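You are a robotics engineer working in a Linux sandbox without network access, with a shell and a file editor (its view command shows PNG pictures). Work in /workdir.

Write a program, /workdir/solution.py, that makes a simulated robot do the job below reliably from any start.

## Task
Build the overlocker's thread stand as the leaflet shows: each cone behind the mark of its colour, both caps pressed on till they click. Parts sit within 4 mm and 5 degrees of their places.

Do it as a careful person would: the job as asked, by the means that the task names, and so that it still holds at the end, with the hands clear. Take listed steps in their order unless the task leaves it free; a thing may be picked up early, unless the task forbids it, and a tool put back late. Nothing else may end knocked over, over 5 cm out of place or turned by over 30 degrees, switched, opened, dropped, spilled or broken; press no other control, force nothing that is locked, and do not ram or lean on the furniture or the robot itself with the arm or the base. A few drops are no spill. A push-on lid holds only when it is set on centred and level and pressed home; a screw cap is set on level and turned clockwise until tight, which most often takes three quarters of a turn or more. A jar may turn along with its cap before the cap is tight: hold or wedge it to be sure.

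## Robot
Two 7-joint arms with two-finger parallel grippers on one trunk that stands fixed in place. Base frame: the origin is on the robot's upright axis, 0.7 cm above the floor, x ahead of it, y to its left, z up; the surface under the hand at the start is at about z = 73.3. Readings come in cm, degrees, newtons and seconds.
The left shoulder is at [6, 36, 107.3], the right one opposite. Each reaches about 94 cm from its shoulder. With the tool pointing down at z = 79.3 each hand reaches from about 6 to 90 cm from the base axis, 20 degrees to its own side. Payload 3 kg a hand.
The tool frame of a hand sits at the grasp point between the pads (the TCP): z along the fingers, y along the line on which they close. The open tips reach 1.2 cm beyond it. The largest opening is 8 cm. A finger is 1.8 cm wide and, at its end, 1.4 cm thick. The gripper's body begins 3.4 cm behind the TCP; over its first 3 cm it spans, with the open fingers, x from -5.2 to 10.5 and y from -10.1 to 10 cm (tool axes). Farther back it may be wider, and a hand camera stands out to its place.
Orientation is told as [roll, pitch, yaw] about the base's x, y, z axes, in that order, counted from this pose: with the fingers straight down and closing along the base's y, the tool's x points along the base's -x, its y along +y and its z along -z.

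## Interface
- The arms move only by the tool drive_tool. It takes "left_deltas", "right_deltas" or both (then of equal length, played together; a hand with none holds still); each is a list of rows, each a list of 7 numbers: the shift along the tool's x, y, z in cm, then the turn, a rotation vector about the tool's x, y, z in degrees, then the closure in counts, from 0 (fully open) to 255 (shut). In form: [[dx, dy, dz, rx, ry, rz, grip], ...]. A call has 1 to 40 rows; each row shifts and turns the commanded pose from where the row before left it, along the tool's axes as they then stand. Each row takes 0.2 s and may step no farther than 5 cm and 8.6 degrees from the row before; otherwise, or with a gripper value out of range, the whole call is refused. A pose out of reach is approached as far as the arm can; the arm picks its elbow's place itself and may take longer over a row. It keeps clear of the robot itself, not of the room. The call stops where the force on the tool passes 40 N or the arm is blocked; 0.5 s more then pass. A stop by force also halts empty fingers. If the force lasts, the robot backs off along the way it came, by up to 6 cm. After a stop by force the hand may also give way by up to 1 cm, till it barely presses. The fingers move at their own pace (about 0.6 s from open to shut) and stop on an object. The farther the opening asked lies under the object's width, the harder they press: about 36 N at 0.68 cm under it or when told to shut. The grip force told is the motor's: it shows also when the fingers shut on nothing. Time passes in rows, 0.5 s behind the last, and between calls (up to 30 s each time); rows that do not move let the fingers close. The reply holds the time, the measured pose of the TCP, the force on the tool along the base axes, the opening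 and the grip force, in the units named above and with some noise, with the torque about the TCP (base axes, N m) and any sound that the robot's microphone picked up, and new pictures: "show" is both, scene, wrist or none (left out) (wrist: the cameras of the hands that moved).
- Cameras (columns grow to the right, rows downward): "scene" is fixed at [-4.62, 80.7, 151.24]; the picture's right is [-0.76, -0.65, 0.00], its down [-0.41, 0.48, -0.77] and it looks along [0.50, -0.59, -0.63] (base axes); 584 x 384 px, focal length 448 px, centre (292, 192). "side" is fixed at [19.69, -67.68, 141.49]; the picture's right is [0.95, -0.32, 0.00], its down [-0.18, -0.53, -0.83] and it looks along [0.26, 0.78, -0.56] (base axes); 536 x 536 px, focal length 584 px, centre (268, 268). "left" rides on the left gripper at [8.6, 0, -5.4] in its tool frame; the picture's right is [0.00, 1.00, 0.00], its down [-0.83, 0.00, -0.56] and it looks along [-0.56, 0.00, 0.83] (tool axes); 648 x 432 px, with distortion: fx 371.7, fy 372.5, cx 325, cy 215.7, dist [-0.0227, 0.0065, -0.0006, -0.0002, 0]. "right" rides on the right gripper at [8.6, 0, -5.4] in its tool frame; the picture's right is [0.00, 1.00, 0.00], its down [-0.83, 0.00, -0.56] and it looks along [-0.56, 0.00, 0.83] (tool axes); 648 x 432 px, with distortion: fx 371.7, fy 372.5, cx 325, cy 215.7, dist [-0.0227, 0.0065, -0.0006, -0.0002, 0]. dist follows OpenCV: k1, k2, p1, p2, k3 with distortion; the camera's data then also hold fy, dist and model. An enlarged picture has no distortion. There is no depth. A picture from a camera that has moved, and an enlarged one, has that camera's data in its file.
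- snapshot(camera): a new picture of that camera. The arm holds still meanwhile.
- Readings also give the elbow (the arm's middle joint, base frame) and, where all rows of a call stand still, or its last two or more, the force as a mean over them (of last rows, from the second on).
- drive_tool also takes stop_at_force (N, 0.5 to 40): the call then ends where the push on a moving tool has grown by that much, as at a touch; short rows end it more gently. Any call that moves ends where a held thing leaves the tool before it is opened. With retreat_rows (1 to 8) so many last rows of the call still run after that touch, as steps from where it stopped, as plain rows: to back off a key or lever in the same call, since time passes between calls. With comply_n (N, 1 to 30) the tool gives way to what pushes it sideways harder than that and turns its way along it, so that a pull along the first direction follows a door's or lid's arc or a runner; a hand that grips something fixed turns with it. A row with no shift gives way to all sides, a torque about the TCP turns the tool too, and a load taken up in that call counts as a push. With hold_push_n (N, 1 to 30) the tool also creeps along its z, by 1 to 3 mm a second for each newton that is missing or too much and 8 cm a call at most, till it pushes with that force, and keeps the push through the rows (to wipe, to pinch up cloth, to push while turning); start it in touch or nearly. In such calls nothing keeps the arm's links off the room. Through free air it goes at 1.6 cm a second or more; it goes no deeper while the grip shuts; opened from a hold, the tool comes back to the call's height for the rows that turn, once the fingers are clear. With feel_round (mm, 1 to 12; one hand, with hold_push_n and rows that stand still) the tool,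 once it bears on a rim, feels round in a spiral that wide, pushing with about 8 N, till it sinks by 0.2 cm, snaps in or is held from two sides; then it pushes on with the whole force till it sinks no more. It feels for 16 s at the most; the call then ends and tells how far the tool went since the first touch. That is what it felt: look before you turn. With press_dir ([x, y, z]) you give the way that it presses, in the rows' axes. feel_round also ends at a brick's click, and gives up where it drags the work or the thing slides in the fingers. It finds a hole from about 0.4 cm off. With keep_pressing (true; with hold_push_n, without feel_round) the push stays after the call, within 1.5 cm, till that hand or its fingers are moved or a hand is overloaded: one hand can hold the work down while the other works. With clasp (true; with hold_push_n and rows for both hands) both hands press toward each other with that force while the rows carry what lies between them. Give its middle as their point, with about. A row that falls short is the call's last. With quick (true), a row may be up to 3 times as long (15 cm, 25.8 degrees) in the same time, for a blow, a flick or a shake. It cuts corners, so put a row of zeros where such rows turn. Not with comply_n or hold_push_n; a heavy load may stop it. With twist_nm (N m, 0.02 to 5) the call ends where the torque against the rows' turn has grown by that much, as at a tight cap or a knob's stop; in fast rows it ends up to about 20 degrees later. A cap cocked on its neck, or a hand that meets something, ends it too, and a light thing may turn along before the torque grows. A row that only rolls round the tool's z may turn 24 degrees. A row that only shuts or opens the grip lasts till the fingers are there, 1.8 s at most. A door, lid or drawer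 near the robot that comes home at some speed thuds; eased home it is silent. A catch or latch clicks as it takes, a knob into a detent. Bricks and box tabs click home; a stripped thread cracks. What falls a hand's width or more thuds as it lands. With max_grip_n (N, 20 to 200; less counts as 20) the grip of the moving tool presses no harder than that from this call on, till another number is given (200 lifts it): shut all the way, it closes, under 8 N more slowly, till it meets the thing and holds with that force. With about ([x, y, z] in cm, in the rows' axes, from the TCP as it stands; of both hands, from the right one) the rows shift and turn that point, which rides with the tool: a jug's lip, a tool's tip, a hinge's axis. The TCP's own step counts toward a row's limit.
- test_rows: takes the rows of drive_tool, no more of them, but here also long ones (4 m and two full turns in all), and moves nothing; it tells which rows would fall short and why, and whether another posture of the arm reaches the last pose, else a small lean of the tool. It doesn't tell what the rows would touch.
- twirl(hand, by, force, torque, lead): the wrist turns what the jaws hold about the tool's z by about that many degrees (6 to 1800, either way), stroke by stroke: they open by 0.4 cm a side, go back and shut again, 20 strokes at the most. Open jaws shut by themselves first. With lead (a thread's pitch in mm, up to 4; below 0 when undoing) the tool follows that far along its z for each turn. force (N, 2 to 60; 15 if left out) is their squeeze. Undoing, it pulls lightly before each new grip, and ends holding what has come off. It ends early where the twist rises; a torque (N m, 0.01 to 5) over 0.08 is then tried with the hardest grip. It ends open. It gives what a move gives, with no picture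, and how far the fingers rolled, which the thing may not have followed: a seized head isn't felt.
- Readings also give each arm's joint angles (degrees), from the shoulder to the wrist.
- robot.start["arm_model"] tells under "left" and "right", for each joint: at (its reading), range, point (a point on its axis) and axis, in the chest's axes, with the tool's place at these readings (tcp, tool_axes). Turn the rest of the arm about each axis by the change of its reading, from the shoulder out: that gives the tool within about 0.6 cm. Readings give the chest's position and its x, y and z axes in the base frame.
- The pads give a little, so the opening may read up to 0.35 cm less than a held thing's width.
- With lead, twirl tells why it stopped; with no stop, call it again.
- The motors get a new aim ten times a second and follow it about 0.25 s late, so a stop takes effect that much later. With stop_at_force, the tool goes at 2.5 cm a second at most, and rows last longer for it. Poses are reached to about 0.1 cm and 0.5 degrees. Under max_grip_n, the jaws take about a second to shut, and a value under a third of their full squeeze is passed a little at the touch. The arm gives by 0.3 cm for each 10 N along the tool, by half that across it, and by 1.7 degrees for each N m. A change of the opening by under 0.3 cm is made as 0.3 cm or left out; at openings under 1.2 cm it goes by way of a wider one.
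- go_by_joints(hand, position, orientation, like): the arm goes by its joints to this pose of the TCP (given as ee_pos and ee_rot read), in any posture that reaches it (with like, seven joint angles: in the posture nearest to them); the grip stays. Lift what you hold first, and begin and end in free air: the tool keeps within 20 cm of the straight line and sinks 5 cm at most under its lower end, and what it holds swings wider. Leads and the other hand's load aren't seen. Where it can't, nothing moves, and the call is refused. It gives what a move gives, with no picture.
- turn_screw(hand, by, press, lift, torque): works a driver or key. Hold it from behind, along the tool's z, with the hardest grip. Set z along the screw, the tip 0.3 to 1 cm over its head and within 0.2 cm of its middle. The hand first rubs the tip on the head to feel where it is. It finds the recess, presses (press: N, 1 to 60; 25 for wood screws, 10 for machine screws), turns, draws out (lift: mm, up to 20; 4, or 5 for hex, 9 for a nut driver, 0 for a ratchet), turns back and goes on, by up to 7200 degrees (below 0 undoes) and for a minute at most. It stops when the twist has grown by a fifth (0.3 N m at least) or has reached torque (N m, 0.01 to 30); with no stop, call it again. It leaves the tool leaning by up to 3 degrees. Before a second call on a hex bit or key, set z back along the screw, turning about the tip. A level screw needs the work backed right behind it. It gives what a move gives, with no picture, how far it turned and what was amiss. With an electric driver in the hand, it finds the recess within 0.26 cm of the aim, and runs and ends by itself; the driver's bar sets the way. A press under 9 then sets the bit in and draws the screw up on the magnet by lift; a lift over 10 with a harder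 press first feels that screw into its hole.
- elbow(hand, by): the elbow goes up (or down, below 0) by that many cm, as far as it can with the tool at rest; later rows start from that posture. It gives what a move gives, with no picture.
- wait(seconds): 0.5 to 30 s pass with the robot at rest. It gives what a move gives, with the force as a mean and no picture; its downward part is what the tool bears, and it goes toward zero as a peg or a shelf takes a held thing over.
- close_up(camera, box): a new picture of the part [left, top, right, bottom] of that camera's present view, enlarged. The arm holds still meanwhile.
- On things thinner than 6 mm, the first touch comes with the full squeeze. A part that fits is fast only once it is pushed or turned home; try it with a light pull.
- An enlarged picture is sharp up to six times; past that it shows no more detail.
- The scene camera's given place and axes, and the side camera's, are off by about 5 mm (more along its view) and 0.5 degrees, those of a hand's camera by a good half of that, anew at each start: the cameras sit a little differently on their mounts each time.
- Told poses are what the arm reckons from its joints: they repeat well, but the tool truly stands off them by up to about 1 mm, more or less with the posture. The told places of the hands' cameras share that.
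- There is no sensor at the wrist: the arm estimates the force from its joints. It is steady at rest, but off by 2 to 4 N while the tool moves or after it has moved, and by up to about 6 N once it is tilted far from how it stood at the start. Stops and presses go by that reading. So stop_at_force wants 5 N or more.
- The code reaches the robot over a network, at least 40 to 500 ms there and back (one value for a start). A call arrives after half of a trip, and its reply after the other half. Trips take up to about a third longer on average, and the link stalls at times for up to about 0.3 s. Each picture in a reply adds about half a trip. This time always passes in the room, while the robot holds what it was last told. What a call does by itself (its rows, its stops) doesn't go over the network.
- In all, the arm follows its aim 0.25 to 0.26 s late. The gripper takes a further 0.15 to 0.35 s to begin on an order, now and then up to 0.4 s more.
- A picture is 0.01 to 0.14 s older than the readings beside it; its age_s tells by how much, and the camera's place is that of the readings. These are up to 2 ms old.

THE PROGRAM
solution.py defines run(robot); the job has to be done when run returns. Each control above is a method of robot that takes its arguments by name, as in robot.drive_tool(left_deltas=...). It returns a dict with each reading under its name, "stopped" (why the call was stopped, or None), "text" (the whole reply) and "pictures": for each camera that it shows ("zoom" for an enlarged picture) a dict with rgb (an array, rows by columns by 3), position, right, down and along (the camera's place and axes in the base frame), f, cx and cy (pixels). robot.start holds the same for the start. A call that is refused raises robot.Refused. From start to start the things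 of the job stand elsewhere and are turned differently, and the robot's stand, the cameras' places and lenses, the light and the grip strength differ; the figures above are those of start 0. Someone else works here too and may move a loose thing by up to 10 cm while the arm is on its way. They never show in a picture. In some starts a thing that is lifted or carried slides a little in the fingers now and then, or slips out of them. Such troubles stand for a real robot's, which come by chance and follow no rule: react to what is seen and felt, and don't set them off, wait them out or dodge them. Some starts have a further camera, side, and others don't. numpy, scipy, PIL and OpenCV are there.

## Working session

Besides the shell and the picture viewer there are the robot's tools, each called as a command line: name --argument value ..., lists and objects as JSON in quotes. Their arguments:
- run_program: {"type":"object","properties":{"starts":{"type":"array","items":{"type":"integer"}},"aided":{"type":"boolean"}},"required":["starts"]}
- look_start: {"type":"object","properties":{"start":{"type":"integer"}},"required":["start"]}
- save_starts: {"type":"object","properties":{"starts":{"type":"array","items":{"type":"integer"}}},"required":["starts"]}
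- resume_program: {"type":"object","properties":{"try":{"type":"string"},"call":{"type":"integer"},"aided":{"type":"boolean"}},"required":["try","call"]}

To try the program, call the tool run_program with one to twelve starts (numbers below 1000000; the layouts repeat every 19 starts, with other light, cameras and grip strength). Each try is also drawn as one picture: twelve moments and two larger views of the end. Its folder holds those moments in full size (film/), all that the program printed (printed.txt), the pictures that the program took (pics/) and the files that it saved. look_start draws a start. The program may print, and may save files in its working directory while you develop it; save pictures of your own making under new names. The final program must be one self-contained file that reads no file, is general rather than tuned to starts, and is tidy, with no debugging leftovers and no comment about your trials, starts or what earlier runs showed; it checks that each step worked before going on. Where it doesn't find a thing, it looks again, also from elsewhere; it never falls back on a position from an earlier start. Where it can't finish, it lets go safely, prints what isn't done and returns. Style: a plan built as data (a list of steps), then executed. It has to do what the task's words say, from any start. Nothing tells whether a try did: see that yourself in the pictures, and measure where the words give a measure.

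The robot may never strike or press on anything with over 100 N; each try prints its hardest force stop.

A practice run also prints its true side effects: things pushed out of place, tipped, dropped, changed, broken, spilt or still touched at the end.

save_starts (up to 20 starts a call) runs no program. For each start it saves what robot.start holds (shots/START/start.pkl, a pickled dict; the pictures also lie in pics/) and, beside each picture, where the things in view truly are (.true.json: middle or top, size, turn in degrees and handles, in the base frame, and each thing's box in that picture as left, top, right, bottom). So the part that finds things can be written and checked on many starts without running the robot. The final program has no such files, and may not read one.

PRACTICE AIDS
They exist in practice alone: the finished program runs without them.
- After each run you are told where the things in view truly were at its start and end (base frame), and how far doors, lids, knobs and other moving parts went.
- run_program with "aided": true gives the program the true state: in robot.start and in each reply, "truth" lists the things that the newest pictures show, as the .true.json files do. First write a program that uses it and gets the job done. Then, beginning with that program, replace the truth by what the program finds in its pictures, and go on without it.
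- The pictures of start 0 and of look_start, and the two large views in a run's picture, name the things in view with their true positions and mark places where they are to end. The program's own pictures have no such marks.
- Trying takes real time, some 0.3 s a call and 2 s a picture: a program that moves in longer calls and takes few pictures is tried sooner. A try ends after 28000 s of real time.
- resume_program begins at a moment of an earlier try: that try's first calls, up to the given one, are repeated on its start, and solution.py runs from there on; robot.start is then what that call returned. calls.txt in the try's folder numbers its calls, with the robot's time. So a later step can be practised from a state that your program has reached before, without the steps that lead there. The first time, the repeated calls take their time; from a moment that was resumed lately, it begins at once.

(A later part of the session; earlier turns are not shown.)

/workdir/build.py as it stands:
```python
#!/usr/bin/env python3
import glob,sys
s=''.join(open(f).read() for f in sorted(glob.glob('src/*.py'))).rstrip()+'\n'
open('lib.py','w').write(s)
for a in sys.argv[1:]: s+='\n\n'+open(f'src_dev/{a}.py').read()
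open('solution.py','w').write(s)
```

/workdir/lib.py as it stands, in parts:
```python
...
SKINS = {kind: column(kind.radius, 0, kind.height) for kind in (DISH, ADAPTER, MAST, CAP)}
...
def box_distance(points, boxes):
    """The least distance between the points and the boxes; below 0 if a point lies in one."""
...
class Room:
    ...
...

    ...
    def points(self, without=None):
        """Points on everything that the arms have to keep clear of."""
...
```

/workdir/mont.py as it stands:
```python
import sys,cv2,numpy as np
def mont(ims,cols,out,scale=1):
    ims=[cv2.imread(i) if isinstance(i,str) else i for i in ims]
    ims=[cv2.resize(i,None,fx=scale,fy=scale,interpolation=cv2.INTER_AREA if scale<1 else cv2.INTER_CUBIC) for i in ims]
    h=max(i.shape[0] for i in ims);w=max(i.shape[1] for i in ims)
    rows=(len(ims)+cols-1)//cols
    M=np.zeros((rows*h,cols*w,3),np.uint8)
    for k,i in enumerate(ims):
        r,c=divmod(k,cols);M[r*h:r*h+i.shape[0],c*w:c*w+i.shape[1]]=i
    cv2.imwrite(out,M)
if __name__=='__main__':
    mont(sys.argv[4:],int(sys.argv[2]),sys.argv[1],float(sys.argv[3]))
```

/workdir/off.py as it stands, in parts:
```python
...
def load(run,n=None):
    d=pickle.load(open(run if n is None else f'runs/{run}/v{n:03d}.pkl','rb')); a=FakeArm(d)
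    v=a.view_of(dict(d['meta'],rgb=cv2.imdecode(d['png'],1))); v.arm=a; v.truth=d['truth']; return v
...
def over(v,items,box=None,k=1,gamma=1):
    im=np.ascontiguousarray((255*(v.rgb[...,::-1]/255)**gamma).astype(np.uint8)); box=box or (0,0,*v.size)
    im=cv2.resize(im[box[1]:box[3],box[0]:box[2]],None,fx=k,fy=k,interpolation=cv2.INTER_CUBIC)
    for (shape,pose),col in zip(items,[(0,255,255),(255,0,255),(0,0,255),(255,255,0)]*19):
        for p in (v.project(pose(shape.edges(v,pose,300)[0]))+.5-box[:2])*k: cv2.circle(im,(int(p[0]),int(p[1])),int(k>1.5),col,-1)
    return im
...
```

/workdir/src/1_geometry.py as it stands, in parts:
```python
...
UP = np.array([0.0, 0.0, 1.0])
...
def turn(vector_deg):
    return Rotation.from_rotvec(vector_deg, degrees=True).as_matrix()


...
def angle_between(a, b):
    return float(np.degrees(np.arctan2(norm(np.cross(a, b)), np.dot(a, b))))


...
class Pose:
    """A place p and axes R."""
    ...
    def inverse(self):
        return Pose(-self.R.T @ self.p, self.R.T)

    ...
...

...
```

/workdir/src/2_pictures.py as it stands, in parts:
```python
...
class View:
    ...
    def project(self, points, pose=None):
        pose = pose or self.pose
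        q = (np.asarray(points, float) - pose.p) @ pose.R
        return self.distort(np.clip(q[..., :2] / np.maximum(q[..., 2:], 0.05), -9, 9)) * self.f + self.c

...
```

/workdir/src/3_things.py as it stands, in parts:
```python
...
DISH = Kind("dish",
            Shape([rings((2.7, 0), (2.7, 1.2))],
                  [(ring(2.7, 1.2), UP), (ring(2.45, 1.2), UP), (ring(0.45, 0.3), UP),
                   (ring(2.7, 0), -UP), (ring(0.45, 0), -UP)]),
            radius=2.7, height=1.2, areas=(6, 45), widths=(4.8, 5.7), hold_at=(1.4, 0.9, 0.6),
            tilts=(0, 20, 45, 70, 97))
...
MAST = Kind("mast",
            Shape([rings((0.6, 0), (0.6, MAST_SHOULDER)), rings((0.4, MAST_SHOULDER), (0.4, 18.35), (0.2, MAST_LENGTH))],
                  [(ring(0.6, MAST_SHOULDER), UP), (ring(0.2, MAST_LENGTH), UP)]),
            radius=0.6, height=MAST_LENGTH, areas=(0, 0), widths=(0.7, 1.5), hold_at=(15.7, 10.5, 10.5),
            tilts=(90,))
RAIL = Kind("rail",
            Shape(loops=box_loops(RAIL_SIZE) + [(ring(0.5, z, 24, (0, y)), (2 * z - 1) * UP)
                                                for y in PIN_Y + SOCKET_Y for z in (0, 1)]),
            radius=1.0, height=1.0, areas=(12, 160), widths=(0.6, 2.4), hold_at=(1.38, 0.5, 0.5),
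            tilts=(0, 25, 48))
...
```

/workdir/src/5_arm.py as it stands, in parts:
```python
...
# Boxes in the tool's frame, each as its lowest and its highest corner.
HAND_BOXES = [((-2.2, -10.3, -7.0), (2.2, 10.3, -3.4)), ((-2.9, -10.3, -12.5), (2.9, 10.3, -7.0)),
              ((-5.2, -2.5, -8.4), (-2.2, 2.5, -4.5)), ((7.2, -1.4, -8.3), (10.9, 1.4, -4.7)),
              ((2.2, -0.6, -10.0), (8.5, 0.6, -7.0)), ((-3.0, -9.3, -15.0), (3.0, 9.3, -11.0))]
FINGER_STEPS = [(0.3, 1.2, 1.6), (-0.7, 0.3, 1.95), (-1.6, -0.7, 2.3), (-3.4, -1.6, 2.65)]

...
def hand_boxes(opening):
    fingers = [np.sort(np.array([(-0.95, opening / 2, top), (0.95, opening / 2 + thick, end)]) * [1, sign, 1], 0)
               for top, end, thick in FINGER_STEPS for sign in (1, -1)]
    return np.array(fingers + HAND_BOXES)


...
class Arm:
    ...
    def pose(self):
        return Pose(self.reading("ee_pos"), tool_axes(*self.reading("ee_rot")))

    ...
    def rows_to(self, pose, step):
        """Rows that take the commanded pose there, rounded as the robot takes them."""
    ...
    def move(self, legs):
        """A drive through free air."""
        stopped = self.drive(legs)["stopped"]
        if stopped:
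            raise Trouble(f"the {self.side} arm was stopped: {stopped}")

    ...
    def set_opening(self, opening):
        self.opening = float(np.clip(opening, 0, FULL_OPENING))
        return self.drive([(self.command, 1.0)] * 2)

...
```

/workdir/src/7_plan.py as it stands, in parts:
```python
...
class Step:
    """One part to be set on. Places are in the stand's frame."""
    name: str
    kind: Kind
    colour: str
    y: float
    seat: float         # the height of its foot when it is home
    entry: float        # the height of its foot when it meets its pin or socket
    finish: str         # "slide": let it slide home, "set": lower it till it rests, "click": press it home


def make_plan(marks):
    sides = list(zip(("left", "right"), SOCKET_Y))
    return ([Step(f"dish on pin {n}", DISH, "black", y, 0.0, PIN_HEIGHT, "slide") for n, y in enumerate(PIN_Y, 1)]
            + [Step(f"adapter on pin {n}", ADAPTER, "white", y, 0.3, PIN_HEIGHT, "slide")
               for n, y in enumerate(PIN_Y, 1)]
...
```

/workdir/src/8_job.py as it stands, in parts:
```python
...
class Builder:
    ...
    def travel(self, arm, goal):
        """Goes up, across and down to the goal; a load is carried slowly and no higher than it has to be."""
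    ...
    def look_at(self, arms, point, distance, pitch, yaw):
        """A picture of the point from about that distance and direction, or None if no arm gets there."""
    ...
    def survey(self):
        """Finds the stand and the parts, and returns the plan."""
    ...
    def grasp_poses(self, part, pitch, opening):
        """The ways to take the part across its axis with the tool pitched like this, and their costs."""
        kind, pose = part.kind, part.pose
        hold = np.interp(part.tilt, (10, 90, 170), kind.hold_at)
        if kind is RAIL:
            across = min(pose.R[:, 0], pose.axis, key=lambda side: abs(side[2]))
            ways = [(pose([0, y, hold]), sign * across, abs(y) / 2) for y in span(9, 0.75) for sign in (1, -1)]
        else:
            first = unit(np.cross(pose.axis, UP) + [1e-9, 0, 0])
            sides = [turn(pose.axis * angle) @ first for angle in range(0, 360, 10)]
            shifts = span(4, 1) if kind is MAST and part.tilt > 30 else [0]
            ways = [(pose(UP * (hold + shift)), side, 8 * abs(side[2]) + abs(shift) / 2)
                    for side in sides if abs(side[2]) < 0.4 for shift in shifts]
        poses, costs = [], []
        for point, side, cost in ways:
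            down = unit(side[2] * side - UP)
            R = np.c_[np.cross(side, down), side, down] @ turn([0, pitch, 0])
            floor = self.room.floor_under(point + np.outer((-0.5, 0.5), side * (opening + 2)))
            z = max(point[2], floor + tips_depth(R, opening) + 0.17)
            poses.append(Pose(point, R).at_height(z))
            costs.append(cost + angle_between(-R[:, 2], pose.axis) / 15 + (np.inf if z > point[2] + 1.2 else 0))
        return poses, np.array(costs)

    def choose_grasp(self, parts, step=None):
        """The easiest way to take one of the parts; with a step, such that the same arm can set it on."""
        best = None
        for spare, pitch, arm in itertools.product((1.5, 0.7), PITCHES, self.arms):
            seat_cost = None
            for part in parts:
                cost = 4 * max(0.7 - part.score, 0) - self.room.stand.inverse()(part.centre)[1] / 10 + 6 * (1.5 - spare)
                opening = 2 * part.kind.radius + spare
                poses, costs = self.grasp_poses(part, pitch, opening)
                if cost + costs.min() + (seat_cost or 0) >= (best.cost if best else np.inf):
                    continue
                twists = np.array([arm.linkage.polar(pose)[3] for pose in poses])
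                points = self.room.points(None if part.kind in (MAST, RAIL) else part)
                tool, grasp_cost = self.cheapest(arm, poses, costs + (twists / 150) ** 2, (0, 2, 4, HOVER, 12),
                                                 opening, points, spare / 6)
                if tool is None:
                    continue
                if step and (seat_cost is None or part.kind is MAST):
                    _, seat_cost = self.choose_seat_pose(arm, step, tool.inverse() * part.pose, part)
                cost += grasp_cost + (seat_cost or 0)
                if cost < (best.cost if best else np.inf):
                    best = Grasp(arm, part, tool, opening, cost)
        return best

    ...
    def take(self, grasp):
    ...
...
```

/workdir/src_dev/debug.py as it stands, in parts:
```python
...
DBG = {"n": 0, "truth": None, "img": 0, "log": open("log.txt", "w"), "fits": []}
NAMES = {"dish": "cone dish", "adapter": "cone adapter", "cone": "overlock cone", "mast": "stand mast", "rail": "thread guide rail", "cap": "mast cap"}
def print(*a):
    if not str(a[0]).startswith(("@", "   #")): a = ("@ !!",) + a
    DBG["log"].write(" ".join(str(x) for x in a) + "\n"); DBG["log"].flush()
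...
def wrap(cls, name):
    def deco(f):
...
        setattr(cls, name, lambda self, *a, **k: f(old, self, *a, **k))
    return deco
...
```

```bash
        if grasp is None:
            raise Trouble(f"no hand gets at the {step.kind.name}")
        self.take(grasp)
        if direct:
            self.set_on(grasp.arm, step)
        else:
            self.put_down(grasp.arm, step)

    def free_hands(self, step):
        """Leaves both hands empty, open and above the parts."""
        for arm in self.arms:
            if arm.held:
                self.put_down(arm, step)
            if arm.opening < FULL_OPENING:
                arm.rise(HOVER)
                arm.set_opening(FULL_OPENING)

    def carry_out(self, step):
        """True once the step is done."""
        lost_at = None
        for _ in range(ATTEMPTS):
            try:
                self.free_hands(step)
                stray = None
                if lost_at is not None:
                    arm = min(self.arms, key=lambda arm: norm(arm.pose.p - lost_at))
                    at_seat = norm((lost_at - arm.stand([0, step.y, 0]))[:2]) < 2
                    if not (at_seat and self.check_seated(arm, step)):
                        stray = self.look_for(step.kind, step.colour, lost_at)
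                    lost_at = None
                if step not in self.room.mounted:
                    self.attempt(step, stray)
                if step.finish == "click" and not self.clicked():
                    self.press_home(step)
                    if not self.clicked():
                        raise Trouble("the cap didn't click")
                return True
            except Trouble as trouble:
                print(f"{step.name}: {trouble}")
                lost_at = trouble.near if isinstance(trouble, Lost) else lost_at
        return False

    def withdraw(self, step):
        for _ in range(3):
            with suppress(Trouble):
                self.free_hands(step)
                for arm in self.arms:
                    self.travel(arm, arm.parking)
                return


def run(robot):
    builder = Builder(robot)
    try:
        plan = builder.survey()
    except Trouble as trouble:
        print(f"Nothing is done: {trouble}")
        return
    for done, step in enumerate(plan):
        if not builder.carry_out(step):
            print("Not done:", ", ".join(left.name for left in plan[done:]))
            break
    builder.withdraw(step)
EOF
python - <<'EOF'
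p='/workdir/src/1_geometry.py'; s=open(p).read()
s=s.replace("np.eye(3) if R is None else np.array(R, float)","np.eye(3) if R is None else np.asarray(R, float)")
s=s.replace('''    def turned(self''','''    def at_height(self, z):
        return Pose([*self.p[:2], z], self.R)

    def turned(self''')
open(p,'w').write(s)
p='/workdir/src/5_arm.py'; s=open(p).read()
s=s.replace("def lower(self, stages, force):","def lower(self, stages, force, **options):").replace("self.drive(legs, stop_at_force=force)","self.drive(legs, stop_at_force=force, **options)")
open(p,'w').write(s)
p='/workdir/src/6_room.py'; s=open(p).read()
a=s.index('    def on_bare_table'); b=s.index('    def leaflet_solids')
s=s[:a]+'''    def on_plate(self, place):
        x, y, _ = self.stand.inverse()(place)
        return -5.6 < x < 3.6 and abs(y) < 18.8

    def on_bare_table(self, place):
        return self.on_table(place) and not self.on_plate(place)

    def floor_under(self, places):
        return self.stand.p[2] + 0.2 if any(map(self.on_plate, places)) else self.table_z

    def free_spots(self, near, shoulder, count=8):
        """Places on the table with room round them, near that place and within reach, and their costs."""
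        low, high = self.edges + [[7], [-7]]
        spots = self.stand(grid(np.arange(low[0], 10, 2), np.arange(low[1], high[1], 2), [-PLATE_THICKNESS]))
        room = cKDTree(self.points()[:, :2]).query(spots[:, :2])[0]
        costs = norm(spots - near, axis=1) / 8 + np.maximum(9 - room, 0) ** 2 / 4 \\
            + np.maximum(norm((spots - shoulder)[:, :2], axis=1) - 65, 0) / 4
        chosen = []
        for i in np.argsort(costs):
            if len(chosen) < count and all(norm(spots[i] - spots[j]) > 6 for j in chosen):
                chosen.append(i)
        return spots[chosen], costs[chosen]

    def parts(self, kind, colour):
        return [part for part in self.loose if (part.kind, part.colour) == (kind, colour)]

'''+s[b:]
open(p,'w').write(s)
p='/workdir/src/0_head.py'; s=open(p).read()
s=s.replace("from scipy.spatial.transform","from scipy.spatial import cKDTree\nfrom scipy.spatial.transform"); open(p,'w').write(s)

p='/workdir/src_dev/debug.py'; s=open(p).read()
a=s.index('def wrap(cls'); b=s.index('USUAL =')
s=s[:a]+'''def wrap(cls, name):
    def deco(f):
        old = getattr(cls, name)
        if isinstance(cls.__dict__[name], staticmethod): plain = old; old = lambda self, *a, **k: plain(*a, **k)
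        setattr(cls, name, lambda self, *a, **k: f(old, self, *a, **k))
    return deco
def P(p): return p and (p.p, p.R)
def state(b):
    r = b.room
    return r and dict(stand=P(r.stand), marks=r.marks, leaflet=P(r.leaflet), block=P(r.block), edges=r.edges, clutter=r.clutter, loose=[(p.kind.name, p.colour, P(p.pose), p.score) for p in r.loose],
                mounted=[(s.name, P(p.pose)) for s, p in r.mounted.items()], arms=[(P(a.stand), a.held and (a.held.kind.name, a.held.colour, P(a.held.pose))) for a in b.arms],
                readings={k: v for k, v in {**b.link.robot.start, **b.link.readings}.items() if k not in ("pictures", "text", "truth")})
@wrap(Builder, "__init__")
def _(old, self, robot): old(self, robot); DBG["b"] = self
'''+s[b:]
s=s.replace('truth=DBG["truth"], held=','truth=DBG["truth"], state=state(DBG["b"]), held=')
s=s.replace("    old(self); r = self.room\n","    plan = old(self); r = self.room\n").replace('''vs_truth(p.kind, p.pose))
@wrap(Builder, "carry_out")''','''vs_truth(p.kind, p.pose))
    return plan
@wrap(Builder, "examine")
def _(old, self, kind, colour, view, blob):
    n = DBG["n"]; p = old(self, kind, colour, view, blob); pickle.dump(blob, open(f"blob{n:03d}.pkl", "wb"))
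    print("@ examine", kind.name, colour, f"v{view.n} from {n} to {DBG['n']}", p and (p.centre, round(p.score, 2), vs_truth(kind, p.pose))); return p
@wrap(Builder, "carry_out")''')
a=s.index('@wrap(Builder, "check_seated")'); b=s.index('_run = run')
s=s[:a]+'''@wrap(Builder, "seated_in")
def _(old, self, view, step):
    r = old(self, view, step); p, s = DBG["last"]
    print("@ seated", step.kind.name, r is not None, f"v{DBG['n']} sup {s:.2f}", "col", step.kind in (MAST, RAIL) or round(colour_share(view, step.kind, step.colour, p)[0], 2), "local", self.room.stand.inverse()(p.p) - [0, step.y, step.seat], vs_truth(step.kind, p)); return r
'''+s[b:]
s=s.replace('''g.part.centre, "lean,yaw", *lean_and_yaw(g.tool.R)''','''g.part.centre, f"tilt {g.part.tilt:.0f} open {g.opening:.1f}", "lean,yaw", lean_and_yaw(g.tool.R)[0] @ upright_frame(g.tool).R, round(lean_and_yaw(g.tool.R)[1])''')
open(p,'w').write(s)
EOF
cd /workdir; cat >> off.py <<'EOF'
class FakeRobot:
    class Refused(Exception): pass
def restore(run,n):
    st=pickle.load(open(f'runs/{run}/v{n:03d}.pkl','rb'))['state']; r=FakeRobot(); r.start=st['readings']; b=Builder(r); Q=lambda p: p and Pose(*p)
    R=b.room=Room(Q(st['stand']),st['marks']); R.leaflet,R.block,R.edges,R.clutter=Q(st['leaflet']),Q(st['block']),st['edges'],st['clutter']
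    b.plan=make_plan(R.marks); S={s.name:s for s in b.plan}
    R.loose=[Part(KINDS[k],c,Q(p),s) for k,c,p,s in st['loose']]; R.mounted={S[n]:Part(S[n].kind,S[n].colour,Q(p)) for n,p in st['mounted']}
    for a,(s,h) in zip(b.arms,st['arms']): a.stand=Q(s); a.held=h and Part(KINDS[h[0]],h[1],Q(h[2]))
    return b
EOF
./build.py debug; python -m pyflakes lib.py 2>/dev/null; python -c "import lib"
```

```text
(no output)
```

```bash
cd /workdir && python - <<'EOF'
p='src/8_job.py'; s=open(p).read()
s=s.replace('''            poses.append(Pose(point, R).at_height(z))
            costs.append(cost + angle_between(-R[:, 2], pose.axis) / 15 + (np.inf if z > point[2] + 1.2 else 0))
''','''            poses.append(Pose(point, R).at_height(z))
            fits = z < point[2] + 1.2 and box_distance((poses[-1].inverse() * pose)(SKINS[kind]), HAND_BOXES) > 0.15
            costs.append(cost + angle_between(-R[:, 2], pose.axis) / 15 if fits else np.inf)
''')
s=s.replace('''                points = self.room.points(None if part.kind in (MAST, RAIL) else part)
''','').replace("opening, points, spare / 6)","opening, self.room.points(part), spare / 6)")
open(p,'w').write(s)
p='src/5_arm.py'; s=open(p).read()
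a=s.index('HAND_BOXES = ['); b=s.index('FINGER_STEPS =')
s=s[:a]+'''HAND_BOXES = np.array([((-2.2, -10.3, -7.0), (2.2, 10.3, -3.4)), ((-2.9, -10.3, -12.5), (2.9, 10.3, -7.0)),
                       ((-5.2, -2.5, -8.4), (-2.2, 2.5, -4.5)), ((7.2, -1.4, -8.3), (10.9, 1.4, -4.7)),
                       ((2.2, -0.6, -10.0), (8.5, 0.6, -7.0)), ((-3.0, -9.3, -15.0), (3.0, 9.3, -11.0))])
'''+s[b:]
s=s.replace("np.array(fingers + HAND_BOXES)","np.r_[fingers, HAND_BOXES]")
open(p,'w').write(s)
p='src/7_plan.py'; s=open(p).read()
s=s.replace('''"click": press it home

''','''"click": press it home

    @property
    def depth(self):
        return self.entry - self.seat

''')
open(p,'w').write(s)
EOF
cat > src_dev/drop.py <<'EOF'
RNG = None
@wrap(Link, "call")
def _(old, self, name, **k):
    if name == "drive_tool" and DBG.get("drop_now") is not None:
        key = [a for a in k if "deltas" in a][0]; rows = k[key]
        n = DBG["drop_now"] - 0
        if n >= len(rows) and len(rows) == 40: DBG["drop_now"] -= 40; return old(self, name, **k)
        DBG["drop_now"] = None
        rows = [list(r) for r in rows[:max(n, 2) + 1]]
        w = self.readings[key.split("_")[0] + "_gripper_width"]
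        for r in rows[-2:]: r[6] = int(255 * (1 - (w + 0.9) / 8))
        old(self, name, **{key: rows})
        r = dict(old(self, name, **{key: [[0, 0, 0, 0, 0, 0, 255]] * 2})); r["stopped"] = "DROPPED by harness"
        print("@ DROP at", r[key.split("_")[0] + "_ee_pos"]); return r
    return old(self, name, **k)
@wrap(Arm, "move")
def _(old, self, legs):
    if self.held and len(legs) > 5 and DBG.get("drop"):
        DBG["drop"] = False; c = self.command
        n = len([row for pose, step in legs for row in self.rows_to(pose, step)]); self.command = c
        DBG["drop_now"] = int(RNG.uniform(*DBG.get("when", (0.05, 1.0))) * (n - 1))
    return old(self, legs)
@wrap(Builder, "__init__")
def _(old, self, robot):
    global RNG
    RNG = np.random.default_rng(int(robot.start["pictures"]["scene"]["rgb"].astype(int).sum())); old(self, robot)
EOF
cat > src_dev/collect.py <<'EOF'
def _run(robot):
    b = Builder(robot); plan = b.survey(); room = b.room
    for step in plan[:2] + plan[4:7] + plan[15:] + plan[12:15] + plan[2:4] + plan[8:11]:
        try:
            b.free_hands(step)
            g = b.choose_grasp(room.parts(step.kind, step.colour), step); arm = g.arm
            b.take(g)
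            goal = room.stand([RNG.uniform(-11, -3), RNG.uniform(-16, 16), 0])
            R = arm.pose.R @ turn([RNG.uniform(-10, 10), RNG.uniform(0, 30) if step.kind is not DISH else 45, 0])
            if step.kind is RAIL: R = arm.pose.R @ turn([20, 0, 0]); goal = room.stand([-8, 0, 0])
            b.travel(arm, Pose(goal + UP * (14 + step.kind.hold_at[0]), R))
            if step.kind is DISH: arm.move([(Pose(arm.command.p + 3 * UP, arm.command.R @ turn([0, RNG.uniform(15, 50), 0])), 1)])
            arm.held = None; arm.set_opening(8)
            arm.move([(Pose(arm.command.p + 6 * UP, R), 2)])
            view = b.look_at(b.arms, np.r_[goal[:2], room.table_z], 36, 30, room.stand.heading)
            ts = [t for t in DBG["truth"] if t["name"] == NAMES[step.kind.name] and all(norm(np.array(t["centre"]) - c) > 0.8 for c in [p.centre for p in room.loose] + DBG.setdefault("old", []))]
            if not ts: print("@ gone", step.name); continue
            t = min(ts, key=lambda t: norm(goal - t["centre"])); c = np.array(t["centre"]); DBG["old"].append(c)
            views = [b.look_at(b.arms, c, 36 if step.kind in (MAST, RAIL) else 24, pitch, room.stand.heading + yaw) for pitch, yaw in ((5, 60), (45, 0), (5, -60))]
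            print("@ sample", repr((step.kind.name, step.colour, [view.n] + [v.n for v in views if v], t)))
        except Exception: print("@ CRASH", traceback.format_exc()[-400:])
EOF
./build.py debug drop collect
```

```text
(no output)
```

run_program --starts '[19,24,27]' --aided true

```text
start 19: the program ran to its end; ended at 735 s after 281 calls; force stops 0; side effects: stand cone yellow was dropped, not set down; stand cone red was dropped, not set down; stand mast1 was dropped, not set down; stand mast0 was dropped, not set down; stand cone green was dropped, not set down; picture: runs/008_start19/film.png
truly, at the start (base frame, cm): cone dish middle [41.9, 23.6, 75.3], turned 19.0 degrees; cone adapter middle [32.6, 18.8, 76.3], turned -53.0 degrees; overlock cone middle [48.0, 58.9, 80.0], turned -104.0 degrees; cone dish middle [60.2, -23.8, 75.3], turned -92.0 degrees; cone adapter middle [51.7, -13.5, 76.3], turned 61.0 degrees; overlock cone middle [31.4, 41.3, 80.0], turned -162.0 degrees; cone dish middle [62.5, 1.9, 75.3], turned -158.0 degrees; cone adapter middle [33.0, 10.4, 76.3], turned 169.0 degrees; overlock cone middle [37.8, 54.9, 80.0], turned -104.0 degrees; cone dish middle [37.6, -4.8, 75.3], turned 44.0 degrees; cone adapter middle [37.5, -16.8, 76.3], turned 94.0 degrees; overlock cone middle [50.7, 47.4, 80.0], turned -74.0 degrees; stand mast middle [62.9, -6.1, 84.4], turned -80.0 degrees; stand mast middle [64.0, -12.4, 84.4], turned -80.0 degrees; thread guide rail middle [58.2, 41.6, 76.4], turned -80.0 degrees; mast cap middle [39.1, 37.3, 75.7], turned 128.0 degrees
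truly, at the end (base frame, cm):

start 24: the program ran to its end; ended at 735 s after 289 calls; force stops 0; side effects: stand adapter1 on the floor; stand adapter2 on the floor; stand cap0 on the floor; stand cone yellow was dropped, not set down; stand mast1 was dropped, not set down; stand rail was dropped, not set down; picture: runs/008_start24/film.png
truly, at the start (base frame, cm): cone dish middle [60.7, -28.1, 75.6], turned -154.0 degrees; cone adapter middle [48.2, 5.0, 76.6], turned 109.0 degrees; overlock cone middle [69.9, 52.9, 80.2], turned -66.0 degrees; cone dish middle [48.3, -19.0, 75.6], turned -43.0 degrees; cone adapter middle [55.2, 14.1, 76.6], turned -123.0 degrees; overlock cone middle [50.9, 39.3, 80.2], turned -139.0 degrees; cone dish middle [74.5, 9.5, 75.6], turned 119.0 degrees; cone adapter middle [44.6, 26.5, 76.6], turned 117.0 degrees; overlock cone middle [59.9, 53.7, 80.2], turned -70.0 degrees; cone dish middle [72.9, -4.9, 75.6], turned 73.0 degrees; cone adapter middle [56.2, -6.9, 76.6], turned 19.0 degrees; overlock cone middle [60.7, 42.2, 80.2], turned 178.0 degrees; stand mast middle [71.3, -11.9, 84.7], turned -95.0 degrees; stand mast middle [70.7, -18.2, 84.7], turned -95.0 degrees; thread guide rail middle [78.5, 33.8, 76.7], turned -94.0 degrees; mast cap middle [50.3, 30.0, 76.0], turned 95.0 degrees
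truly, at the end (base frame, cm):

start 27: the program ran to its end; ended at 667 s after 285 calls; force stops 0; side effects: stand adapter1 on the floor; stand cone red on the floor; stand cap1 on the floor; stand cone yellow was dropped, not set down; stand mast0 was dropped, not set down; stand mast1 was dropped, not set down; picture: runs/008_start27/film.png
truly, at the start (base frame, cm): cone dish middle [39.1, -10.9, 74.1], turned -138.0 degrees; cone adapter middle [42.5, -2.3, 75.1], turned 179.0 degrees; overlock cone middle [59.4, 36.3, 78.7], turned -83.0 degrees; cone dish middle [38.4, -25.0, 74.1], turned -109.0 degrees; cone adapter middle [38.4, 5.0, 75.1], turned 20.0 degrees; overlock cone middle [47.8, 22.8, 78.7], turned -78.0 degrees; cone dish middle [66.5, -39.6, 74.1], turned 125.0 degrees; cone adapter middle [64.3, -13.1, 75.1], turned -109.0 degrees; overlock cone middle [51.3, 38.5, 78.7], turned -95.0 degrees; cone dish middle [47.1, -29.3, 74.1], turned 26.0 degrees; cone adapter middle [61.8, -25.8, 75.1], turned 48.0 degrees; overlock cone middle [62.6, 23.0, 78.7], turned -126.0 degrees; stand mast middle [56.3, -31.4, 83.2], turned -102.0 degrees; stand mast middle [55.1, -37.7, 83.2], turned -102.0 degrees; thread guide rail middle [69.4, 14.7, 75.2], turned -102.0 degrees; mast cap middle [43.3, 2.9, 74.5], turned 7.0 degrees
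truly, at the end (base frame, cm): cone dish middle [39.4, 5.5, 74.1], turned -123.0 degrees; cone adapter middle [43.0, 9.0, 75.0], turned -131.0 degrees; overlock cone middle [47.5, -5.8, 77.7], turned -103.0 degrees; cone dish middle [36.8, 7.5, 74.9], turned 41.0 degrees; cone adapter middle [29.4, -54.3, 0.9], turned -150.0 degrees; overlock cone middle [56.7, -11.4, 77.3], turned -99.0 degrees; cone dish middle [66.8, -12.1, 74.1], turned -141.0 degrees; cone adapter middle [19.0, -11.7, 6.0], turned -15.0 degrees; overlock cone middle [93.9, 37.7, 1.9], turned -78.0 degrees; cone dish middle [44.0, 1.9, 74.8], turned 53.0 degrees; cone adapter middle [61.8, -25.8, 75.1], turned 48.0 degrees; overlock cone middle [62.6, 23.0, 78.7], turned -126.0 degrees; stand mast middle [40.5, -1.6, 74.1], turned 161.0 degrees; stand mast middle [44.7, -2.5, 74.1], turned 144.0 degrees; thread guide rail middle [46.6, -9.9, 74.7], turned -105.0 degrees; mast cap middle [37.0, 2.3, 74.5], turned 11.0 degrees
```

```bash
cd /workdir; grep -hE 'CRASH|gone|Error|Trouble|Lost' runs/008*/log.txt | cut -c1-150 | sort | uniq -c; cat > t10.py <<'EOF'
from off import *
def samples():
    for f in sorted(glob.glob('runs/008*/log.txt')):
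        for l in open(f):
            if l.startswith('@ sample'): yield (f.split('/')[1],)+eval(l[9:])
if __name__=='__main__':
    S=list(samples()); print([(s[1],s[4]['tilt']) for s in S]); ims=[]
    for run,k,c,ns,t in S:
        if k=='mast' and len(ims)<6: ims.append(over(load(run,ns[1+len(ims)%3]),[]))
    mont(ims,3,'v/a.jpg',0.9)
    ims=[]
    for run,k,c,ns,t in S:
        if k=='dish':
            v=load(run,ns[1]); x,y=v.project(t['centre']).astype(int); ims.append(over(v,[],(x-65,y-65,x+65,y+65),1.5,0.6))
    mont(ims,6,'v/b.jpg')
EOF
python t10.py
```

```text
      3     raise Lost(f"the {kind.name} isn't where it was", part.centre)
      2 <run_path>.Lost: the adapter isn't where it was
      1 <run_path>.Lost: the cap isn't where it was
      3 @ CRASH                                                                                                                                               
      1 @ CRASH Traceback (most recent call last):
      2 @ gone right cap
      1 AttributeError: 'NoneType' object has no attribute 'arm'
[('dish', 0), ('dish', 0), ('adapter', 96), ('adapter', 0), ('cap', 90), ('mast', 90), ('mast', 90), ('dish', 163), ('dish', 16), ('cone', 84), ('cone', 94), ('cone', 23), ('dish', 64), ('dish', 0), ('adapter', 0), ('adapter', 0), ('cap', 0), ('mast', 0), ('mast', 0), ('rail', 0), ('dish', 0), ('dish', 0), ('cone', 0), ('cone', 0), ('cone', 0), ('dish', 0), ('dish', 156), ('adapter', 96), ('adapter', 96), ('adapter', 95), ('cap', 0), ('mast', 90), ('mast', 90), ('rail', 175), ('dish', 166), ('dish', 0), ('cone', 98), ('cone', 99), ('cone', 95)]
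```

View /workdir/v/a.jpg

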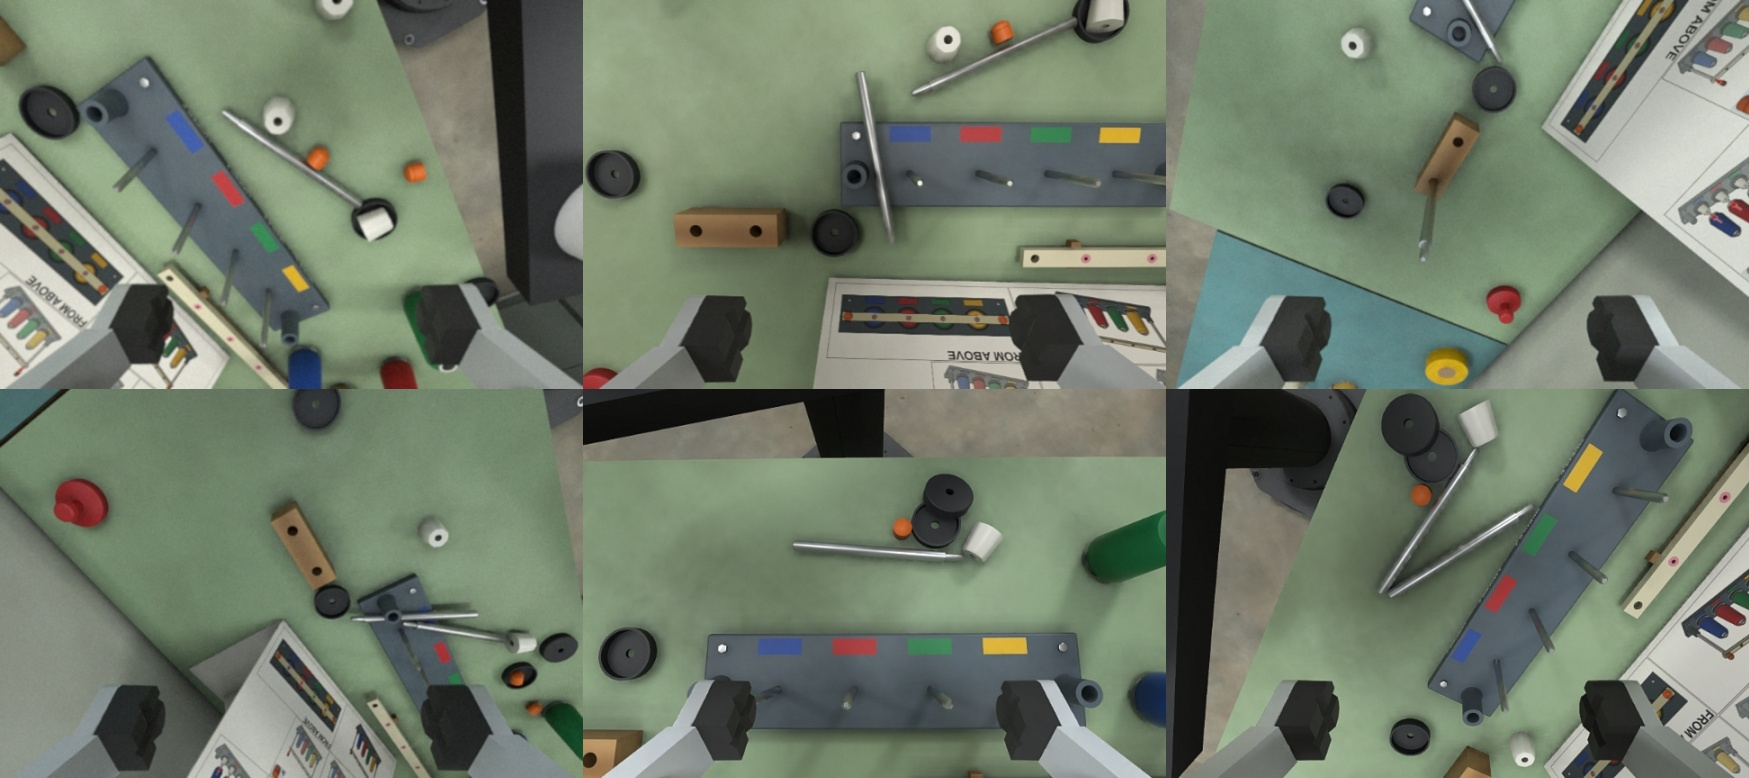

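View /workdir/v/b.jpg

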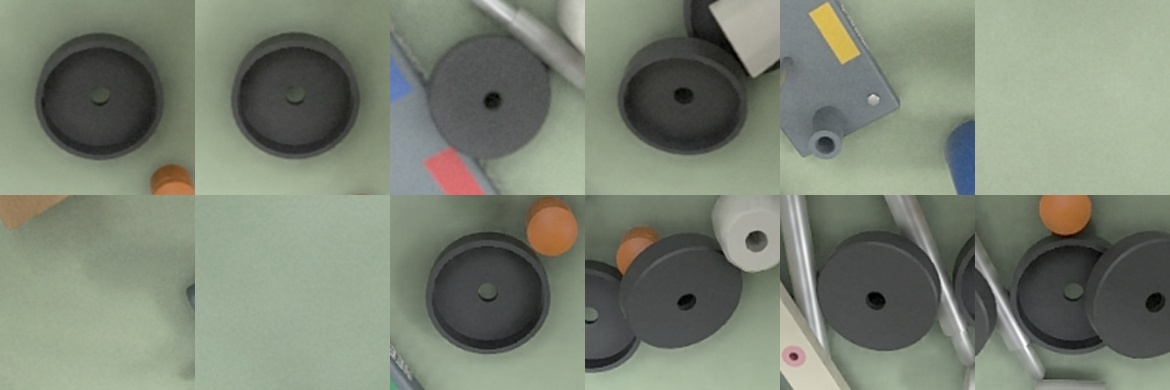

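```bash
cd /workdir && ls -la . src src_dev runs && wc -l src/*.py src_dev/*.py
```

```text
.:
total 308
drwxr-xr-x 10 agent agent  4096 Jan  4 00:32 .
drwxr-xr-x 22 root  root   4096 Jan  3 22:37 ..
-rw-r--r--  1 agent agent  1088 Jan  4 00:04 an1.py
-rw-r--r--  1 agent agent   916 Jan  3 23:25 arm0.py
-rw-r--r--  1 agent agent  2277 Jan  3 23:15 base.py
-rwxr-xr-x  1 agent agent   243 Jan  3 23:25 build.py
-rw-r--r--  1 agent agent  1824 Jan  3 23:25 cal0.py
-rw-r--r--  1 agent agent   372 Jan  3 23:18 cal1.pkl
-rw-r--r--  1 agent agent  1393 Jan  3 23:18 cal1.py
-rw-r--r--  1 agent agent  1761 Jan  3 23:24 col.py
-rw-r--r--  1 agent agent  1113 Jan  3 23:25 leaf.py
-rw-r--r--  1 agent agent 80372 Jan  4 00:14 lib.py
-rw-r--r--  1 agent agent   749 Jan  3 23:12 lst.py
-rw-r--r--  1 agent agent  1911 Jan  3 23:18 meas.py
-rw-r--r--  1 agent agent   607 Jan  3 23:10 mont.py
-rw-r--r--  1 agent agent  2178 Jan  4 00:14 off.py
drwxr-xr-x  2 agent agent  4096 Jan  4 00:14 old
drwxr-xr-x  2 agent agent  4096 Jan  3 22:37 pics
drwxr-xr-x 26 agent agent  4096 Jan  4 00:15 runs
drwxr-xr-x 11 agent agent  4096 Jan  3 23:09 shots
-rw-r--r--  1 agent agent 90119 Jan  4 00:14 solution.py
drwxr-xr-x  2 agent agent  4096 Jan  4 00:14 src
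drwxr-xr-x  2 agent agent  4096 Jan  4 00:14 src_dev
drwxr-xr-x  3 agent agent  4096 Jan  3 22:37 start0
-rw-r--r--  1 agent agent  2617 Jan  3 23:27 t1.py
-rw-r--r--  1 agent agent   638 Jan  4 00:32 t10.py
-rw-r--r--  1 agent agent   398 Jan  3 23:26 t2.py
-rw-r--r--  1 agent agent  1387 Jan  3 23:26 t3.py
-rw-r--r--  1 agent agent   430 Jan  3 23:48 t4.py
-rw-r--r--  1 agent agent   579 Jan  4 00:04 t5.py
-rw-r--r--  1 agent agent  1362 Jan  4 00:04 t6.py
-rw-r--r--  1 agent agent   943 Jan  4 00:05 t7.py
-rw-r--r--  1 agent agent  1029 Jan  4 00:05 t8.py
-rw-r--r--  1 agent agent   607 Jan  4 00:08 t9.py
drwxr-xr-x  2 agent agent  4096 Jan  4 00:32 v

runs:
total 112
drwxr-xr-x 26 agent agent  4096 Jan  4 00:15 .
drwxr-xr-x 10 agent agent  4096 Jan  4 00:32 ..
drwxr-xr-x  4 agent agent  4096 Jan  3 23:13 002_start0
drwxr-xr-x  4 agent agent  4096 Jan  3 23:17 003_start0
drwxr-xr-x  4 agent agent  4096 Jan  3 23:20 004_start1
drwxr-xr-x  4 agent agent  4096 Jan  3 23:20 004_start2
drwxr-xr-x  4 agent agent  4096 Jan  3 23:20 004_start26
drwxr-xr-x  4 agent agent  4096 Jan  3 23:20 004_start3
drwxr-xr-x  4 agent agent  4096 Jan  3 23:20 004_start4
drwxr-xr-x  4 agent agent  4096 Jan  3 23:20 004_start5
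drwxr-xr-x  4 agent agent  4096 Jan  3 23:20 004_start6
drwxr-xr-x  4 agent agent  4096 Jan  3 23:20 004_start7
drwxr-xr-x  4 agent agent  4096 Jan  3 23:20 004_start8
drwxr-xr-x  4 agent agent  4096 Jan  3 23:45 005_start0
drwxr-xr-x  4 agent agent  4096 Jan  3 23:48 006_start0
drwxr-xr-x  4 agent agent  4096 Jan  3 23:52 007_start1
drwxr-xr-x  4 agent agent 12288 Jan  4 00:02 007_start2
drwxr-xr-x  4 agent agent  4096 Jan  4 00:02 007_start3
drwxr-xr-x  4 agent agent  4096 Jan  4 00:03 007_start4
drwxr-xr-x  4 agent agent  4096 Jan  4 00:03 007_start5
drwxr-xr-x  4 agent agent  4096 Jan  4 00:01 007_start6
drwxr-xr-x  4 agent agent  4096 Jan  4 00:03 007_start7
drwxr-xr-x  4 agent agent  4096 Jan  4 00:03 007_start8
drwxr-xr-x  4 agent agent  4096 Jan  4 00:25 008_start19
drwxr-xr-x  4 agent agent  4096 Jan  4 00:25 008_start24
drwxr-xr-x  4 agent agent  4096 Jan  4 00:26 008_start27

src:
total 112
drwxr-xr-x  2 agent agent  4096 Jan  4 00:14 .
drwxr-xr-x 10 agent agent  4096 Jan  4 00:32 ..
-rw-r--r--  1 agent agent   627 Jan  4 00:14 0_head.py
-rw-r--r--  1 agent agent  2485 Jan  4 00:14 1_geometry.py
-rw-r--r--  1 agent agent 12815 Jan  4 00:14 2_pictures.py
-rw-r--r--  1 agent agent  4593 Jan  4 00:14 3_things.py
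-rw-r--r--  1 agent agent  9338 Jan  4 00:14 4_finding.py
-rw-r--r--  1 agent agent 12497 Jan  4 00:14 5_arm.py
-rw-r--r--  1 agent agent  9056 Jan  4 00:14 6_room.py
-rw-r--r--  1 agent agent  1345 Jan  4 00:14 7_plan.py
-rw-r--r--  1 agent agent 27616 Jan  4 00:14 8_job.py

src_dev:
total 28
drwxr-xr-x  2 agent agent 4096 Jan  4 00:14 .
drwxr-xr-x 10 agent agent 4096 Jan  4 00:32 ..
-rw-r--r--  1 agent agent 1734 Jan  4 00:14 collect.py
-rw-r--r--  1 agent agent 6682 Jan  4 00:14 debug.py
-rw-r--r--  1 agent agent 1325 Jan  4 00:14 drop.py
-rw-r--r--  1 agent agent 1365 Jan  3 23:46 exp1.py
   19 src/0_head.py
   91 src/1_geometry.py
  254 src/2_pictures.py
  101 src/3_things.py
  176 src/4_finding.py
  257 src/5_arm.py
  174 src/6_room.py
   30 src/7_plan.py
  520 src/8_job.py
   21 src_dev/collect.py
   96 src_dev/debug.py
   26 src_dev/drop.py
   26 src_dev/exp1.py
 1791 total
```

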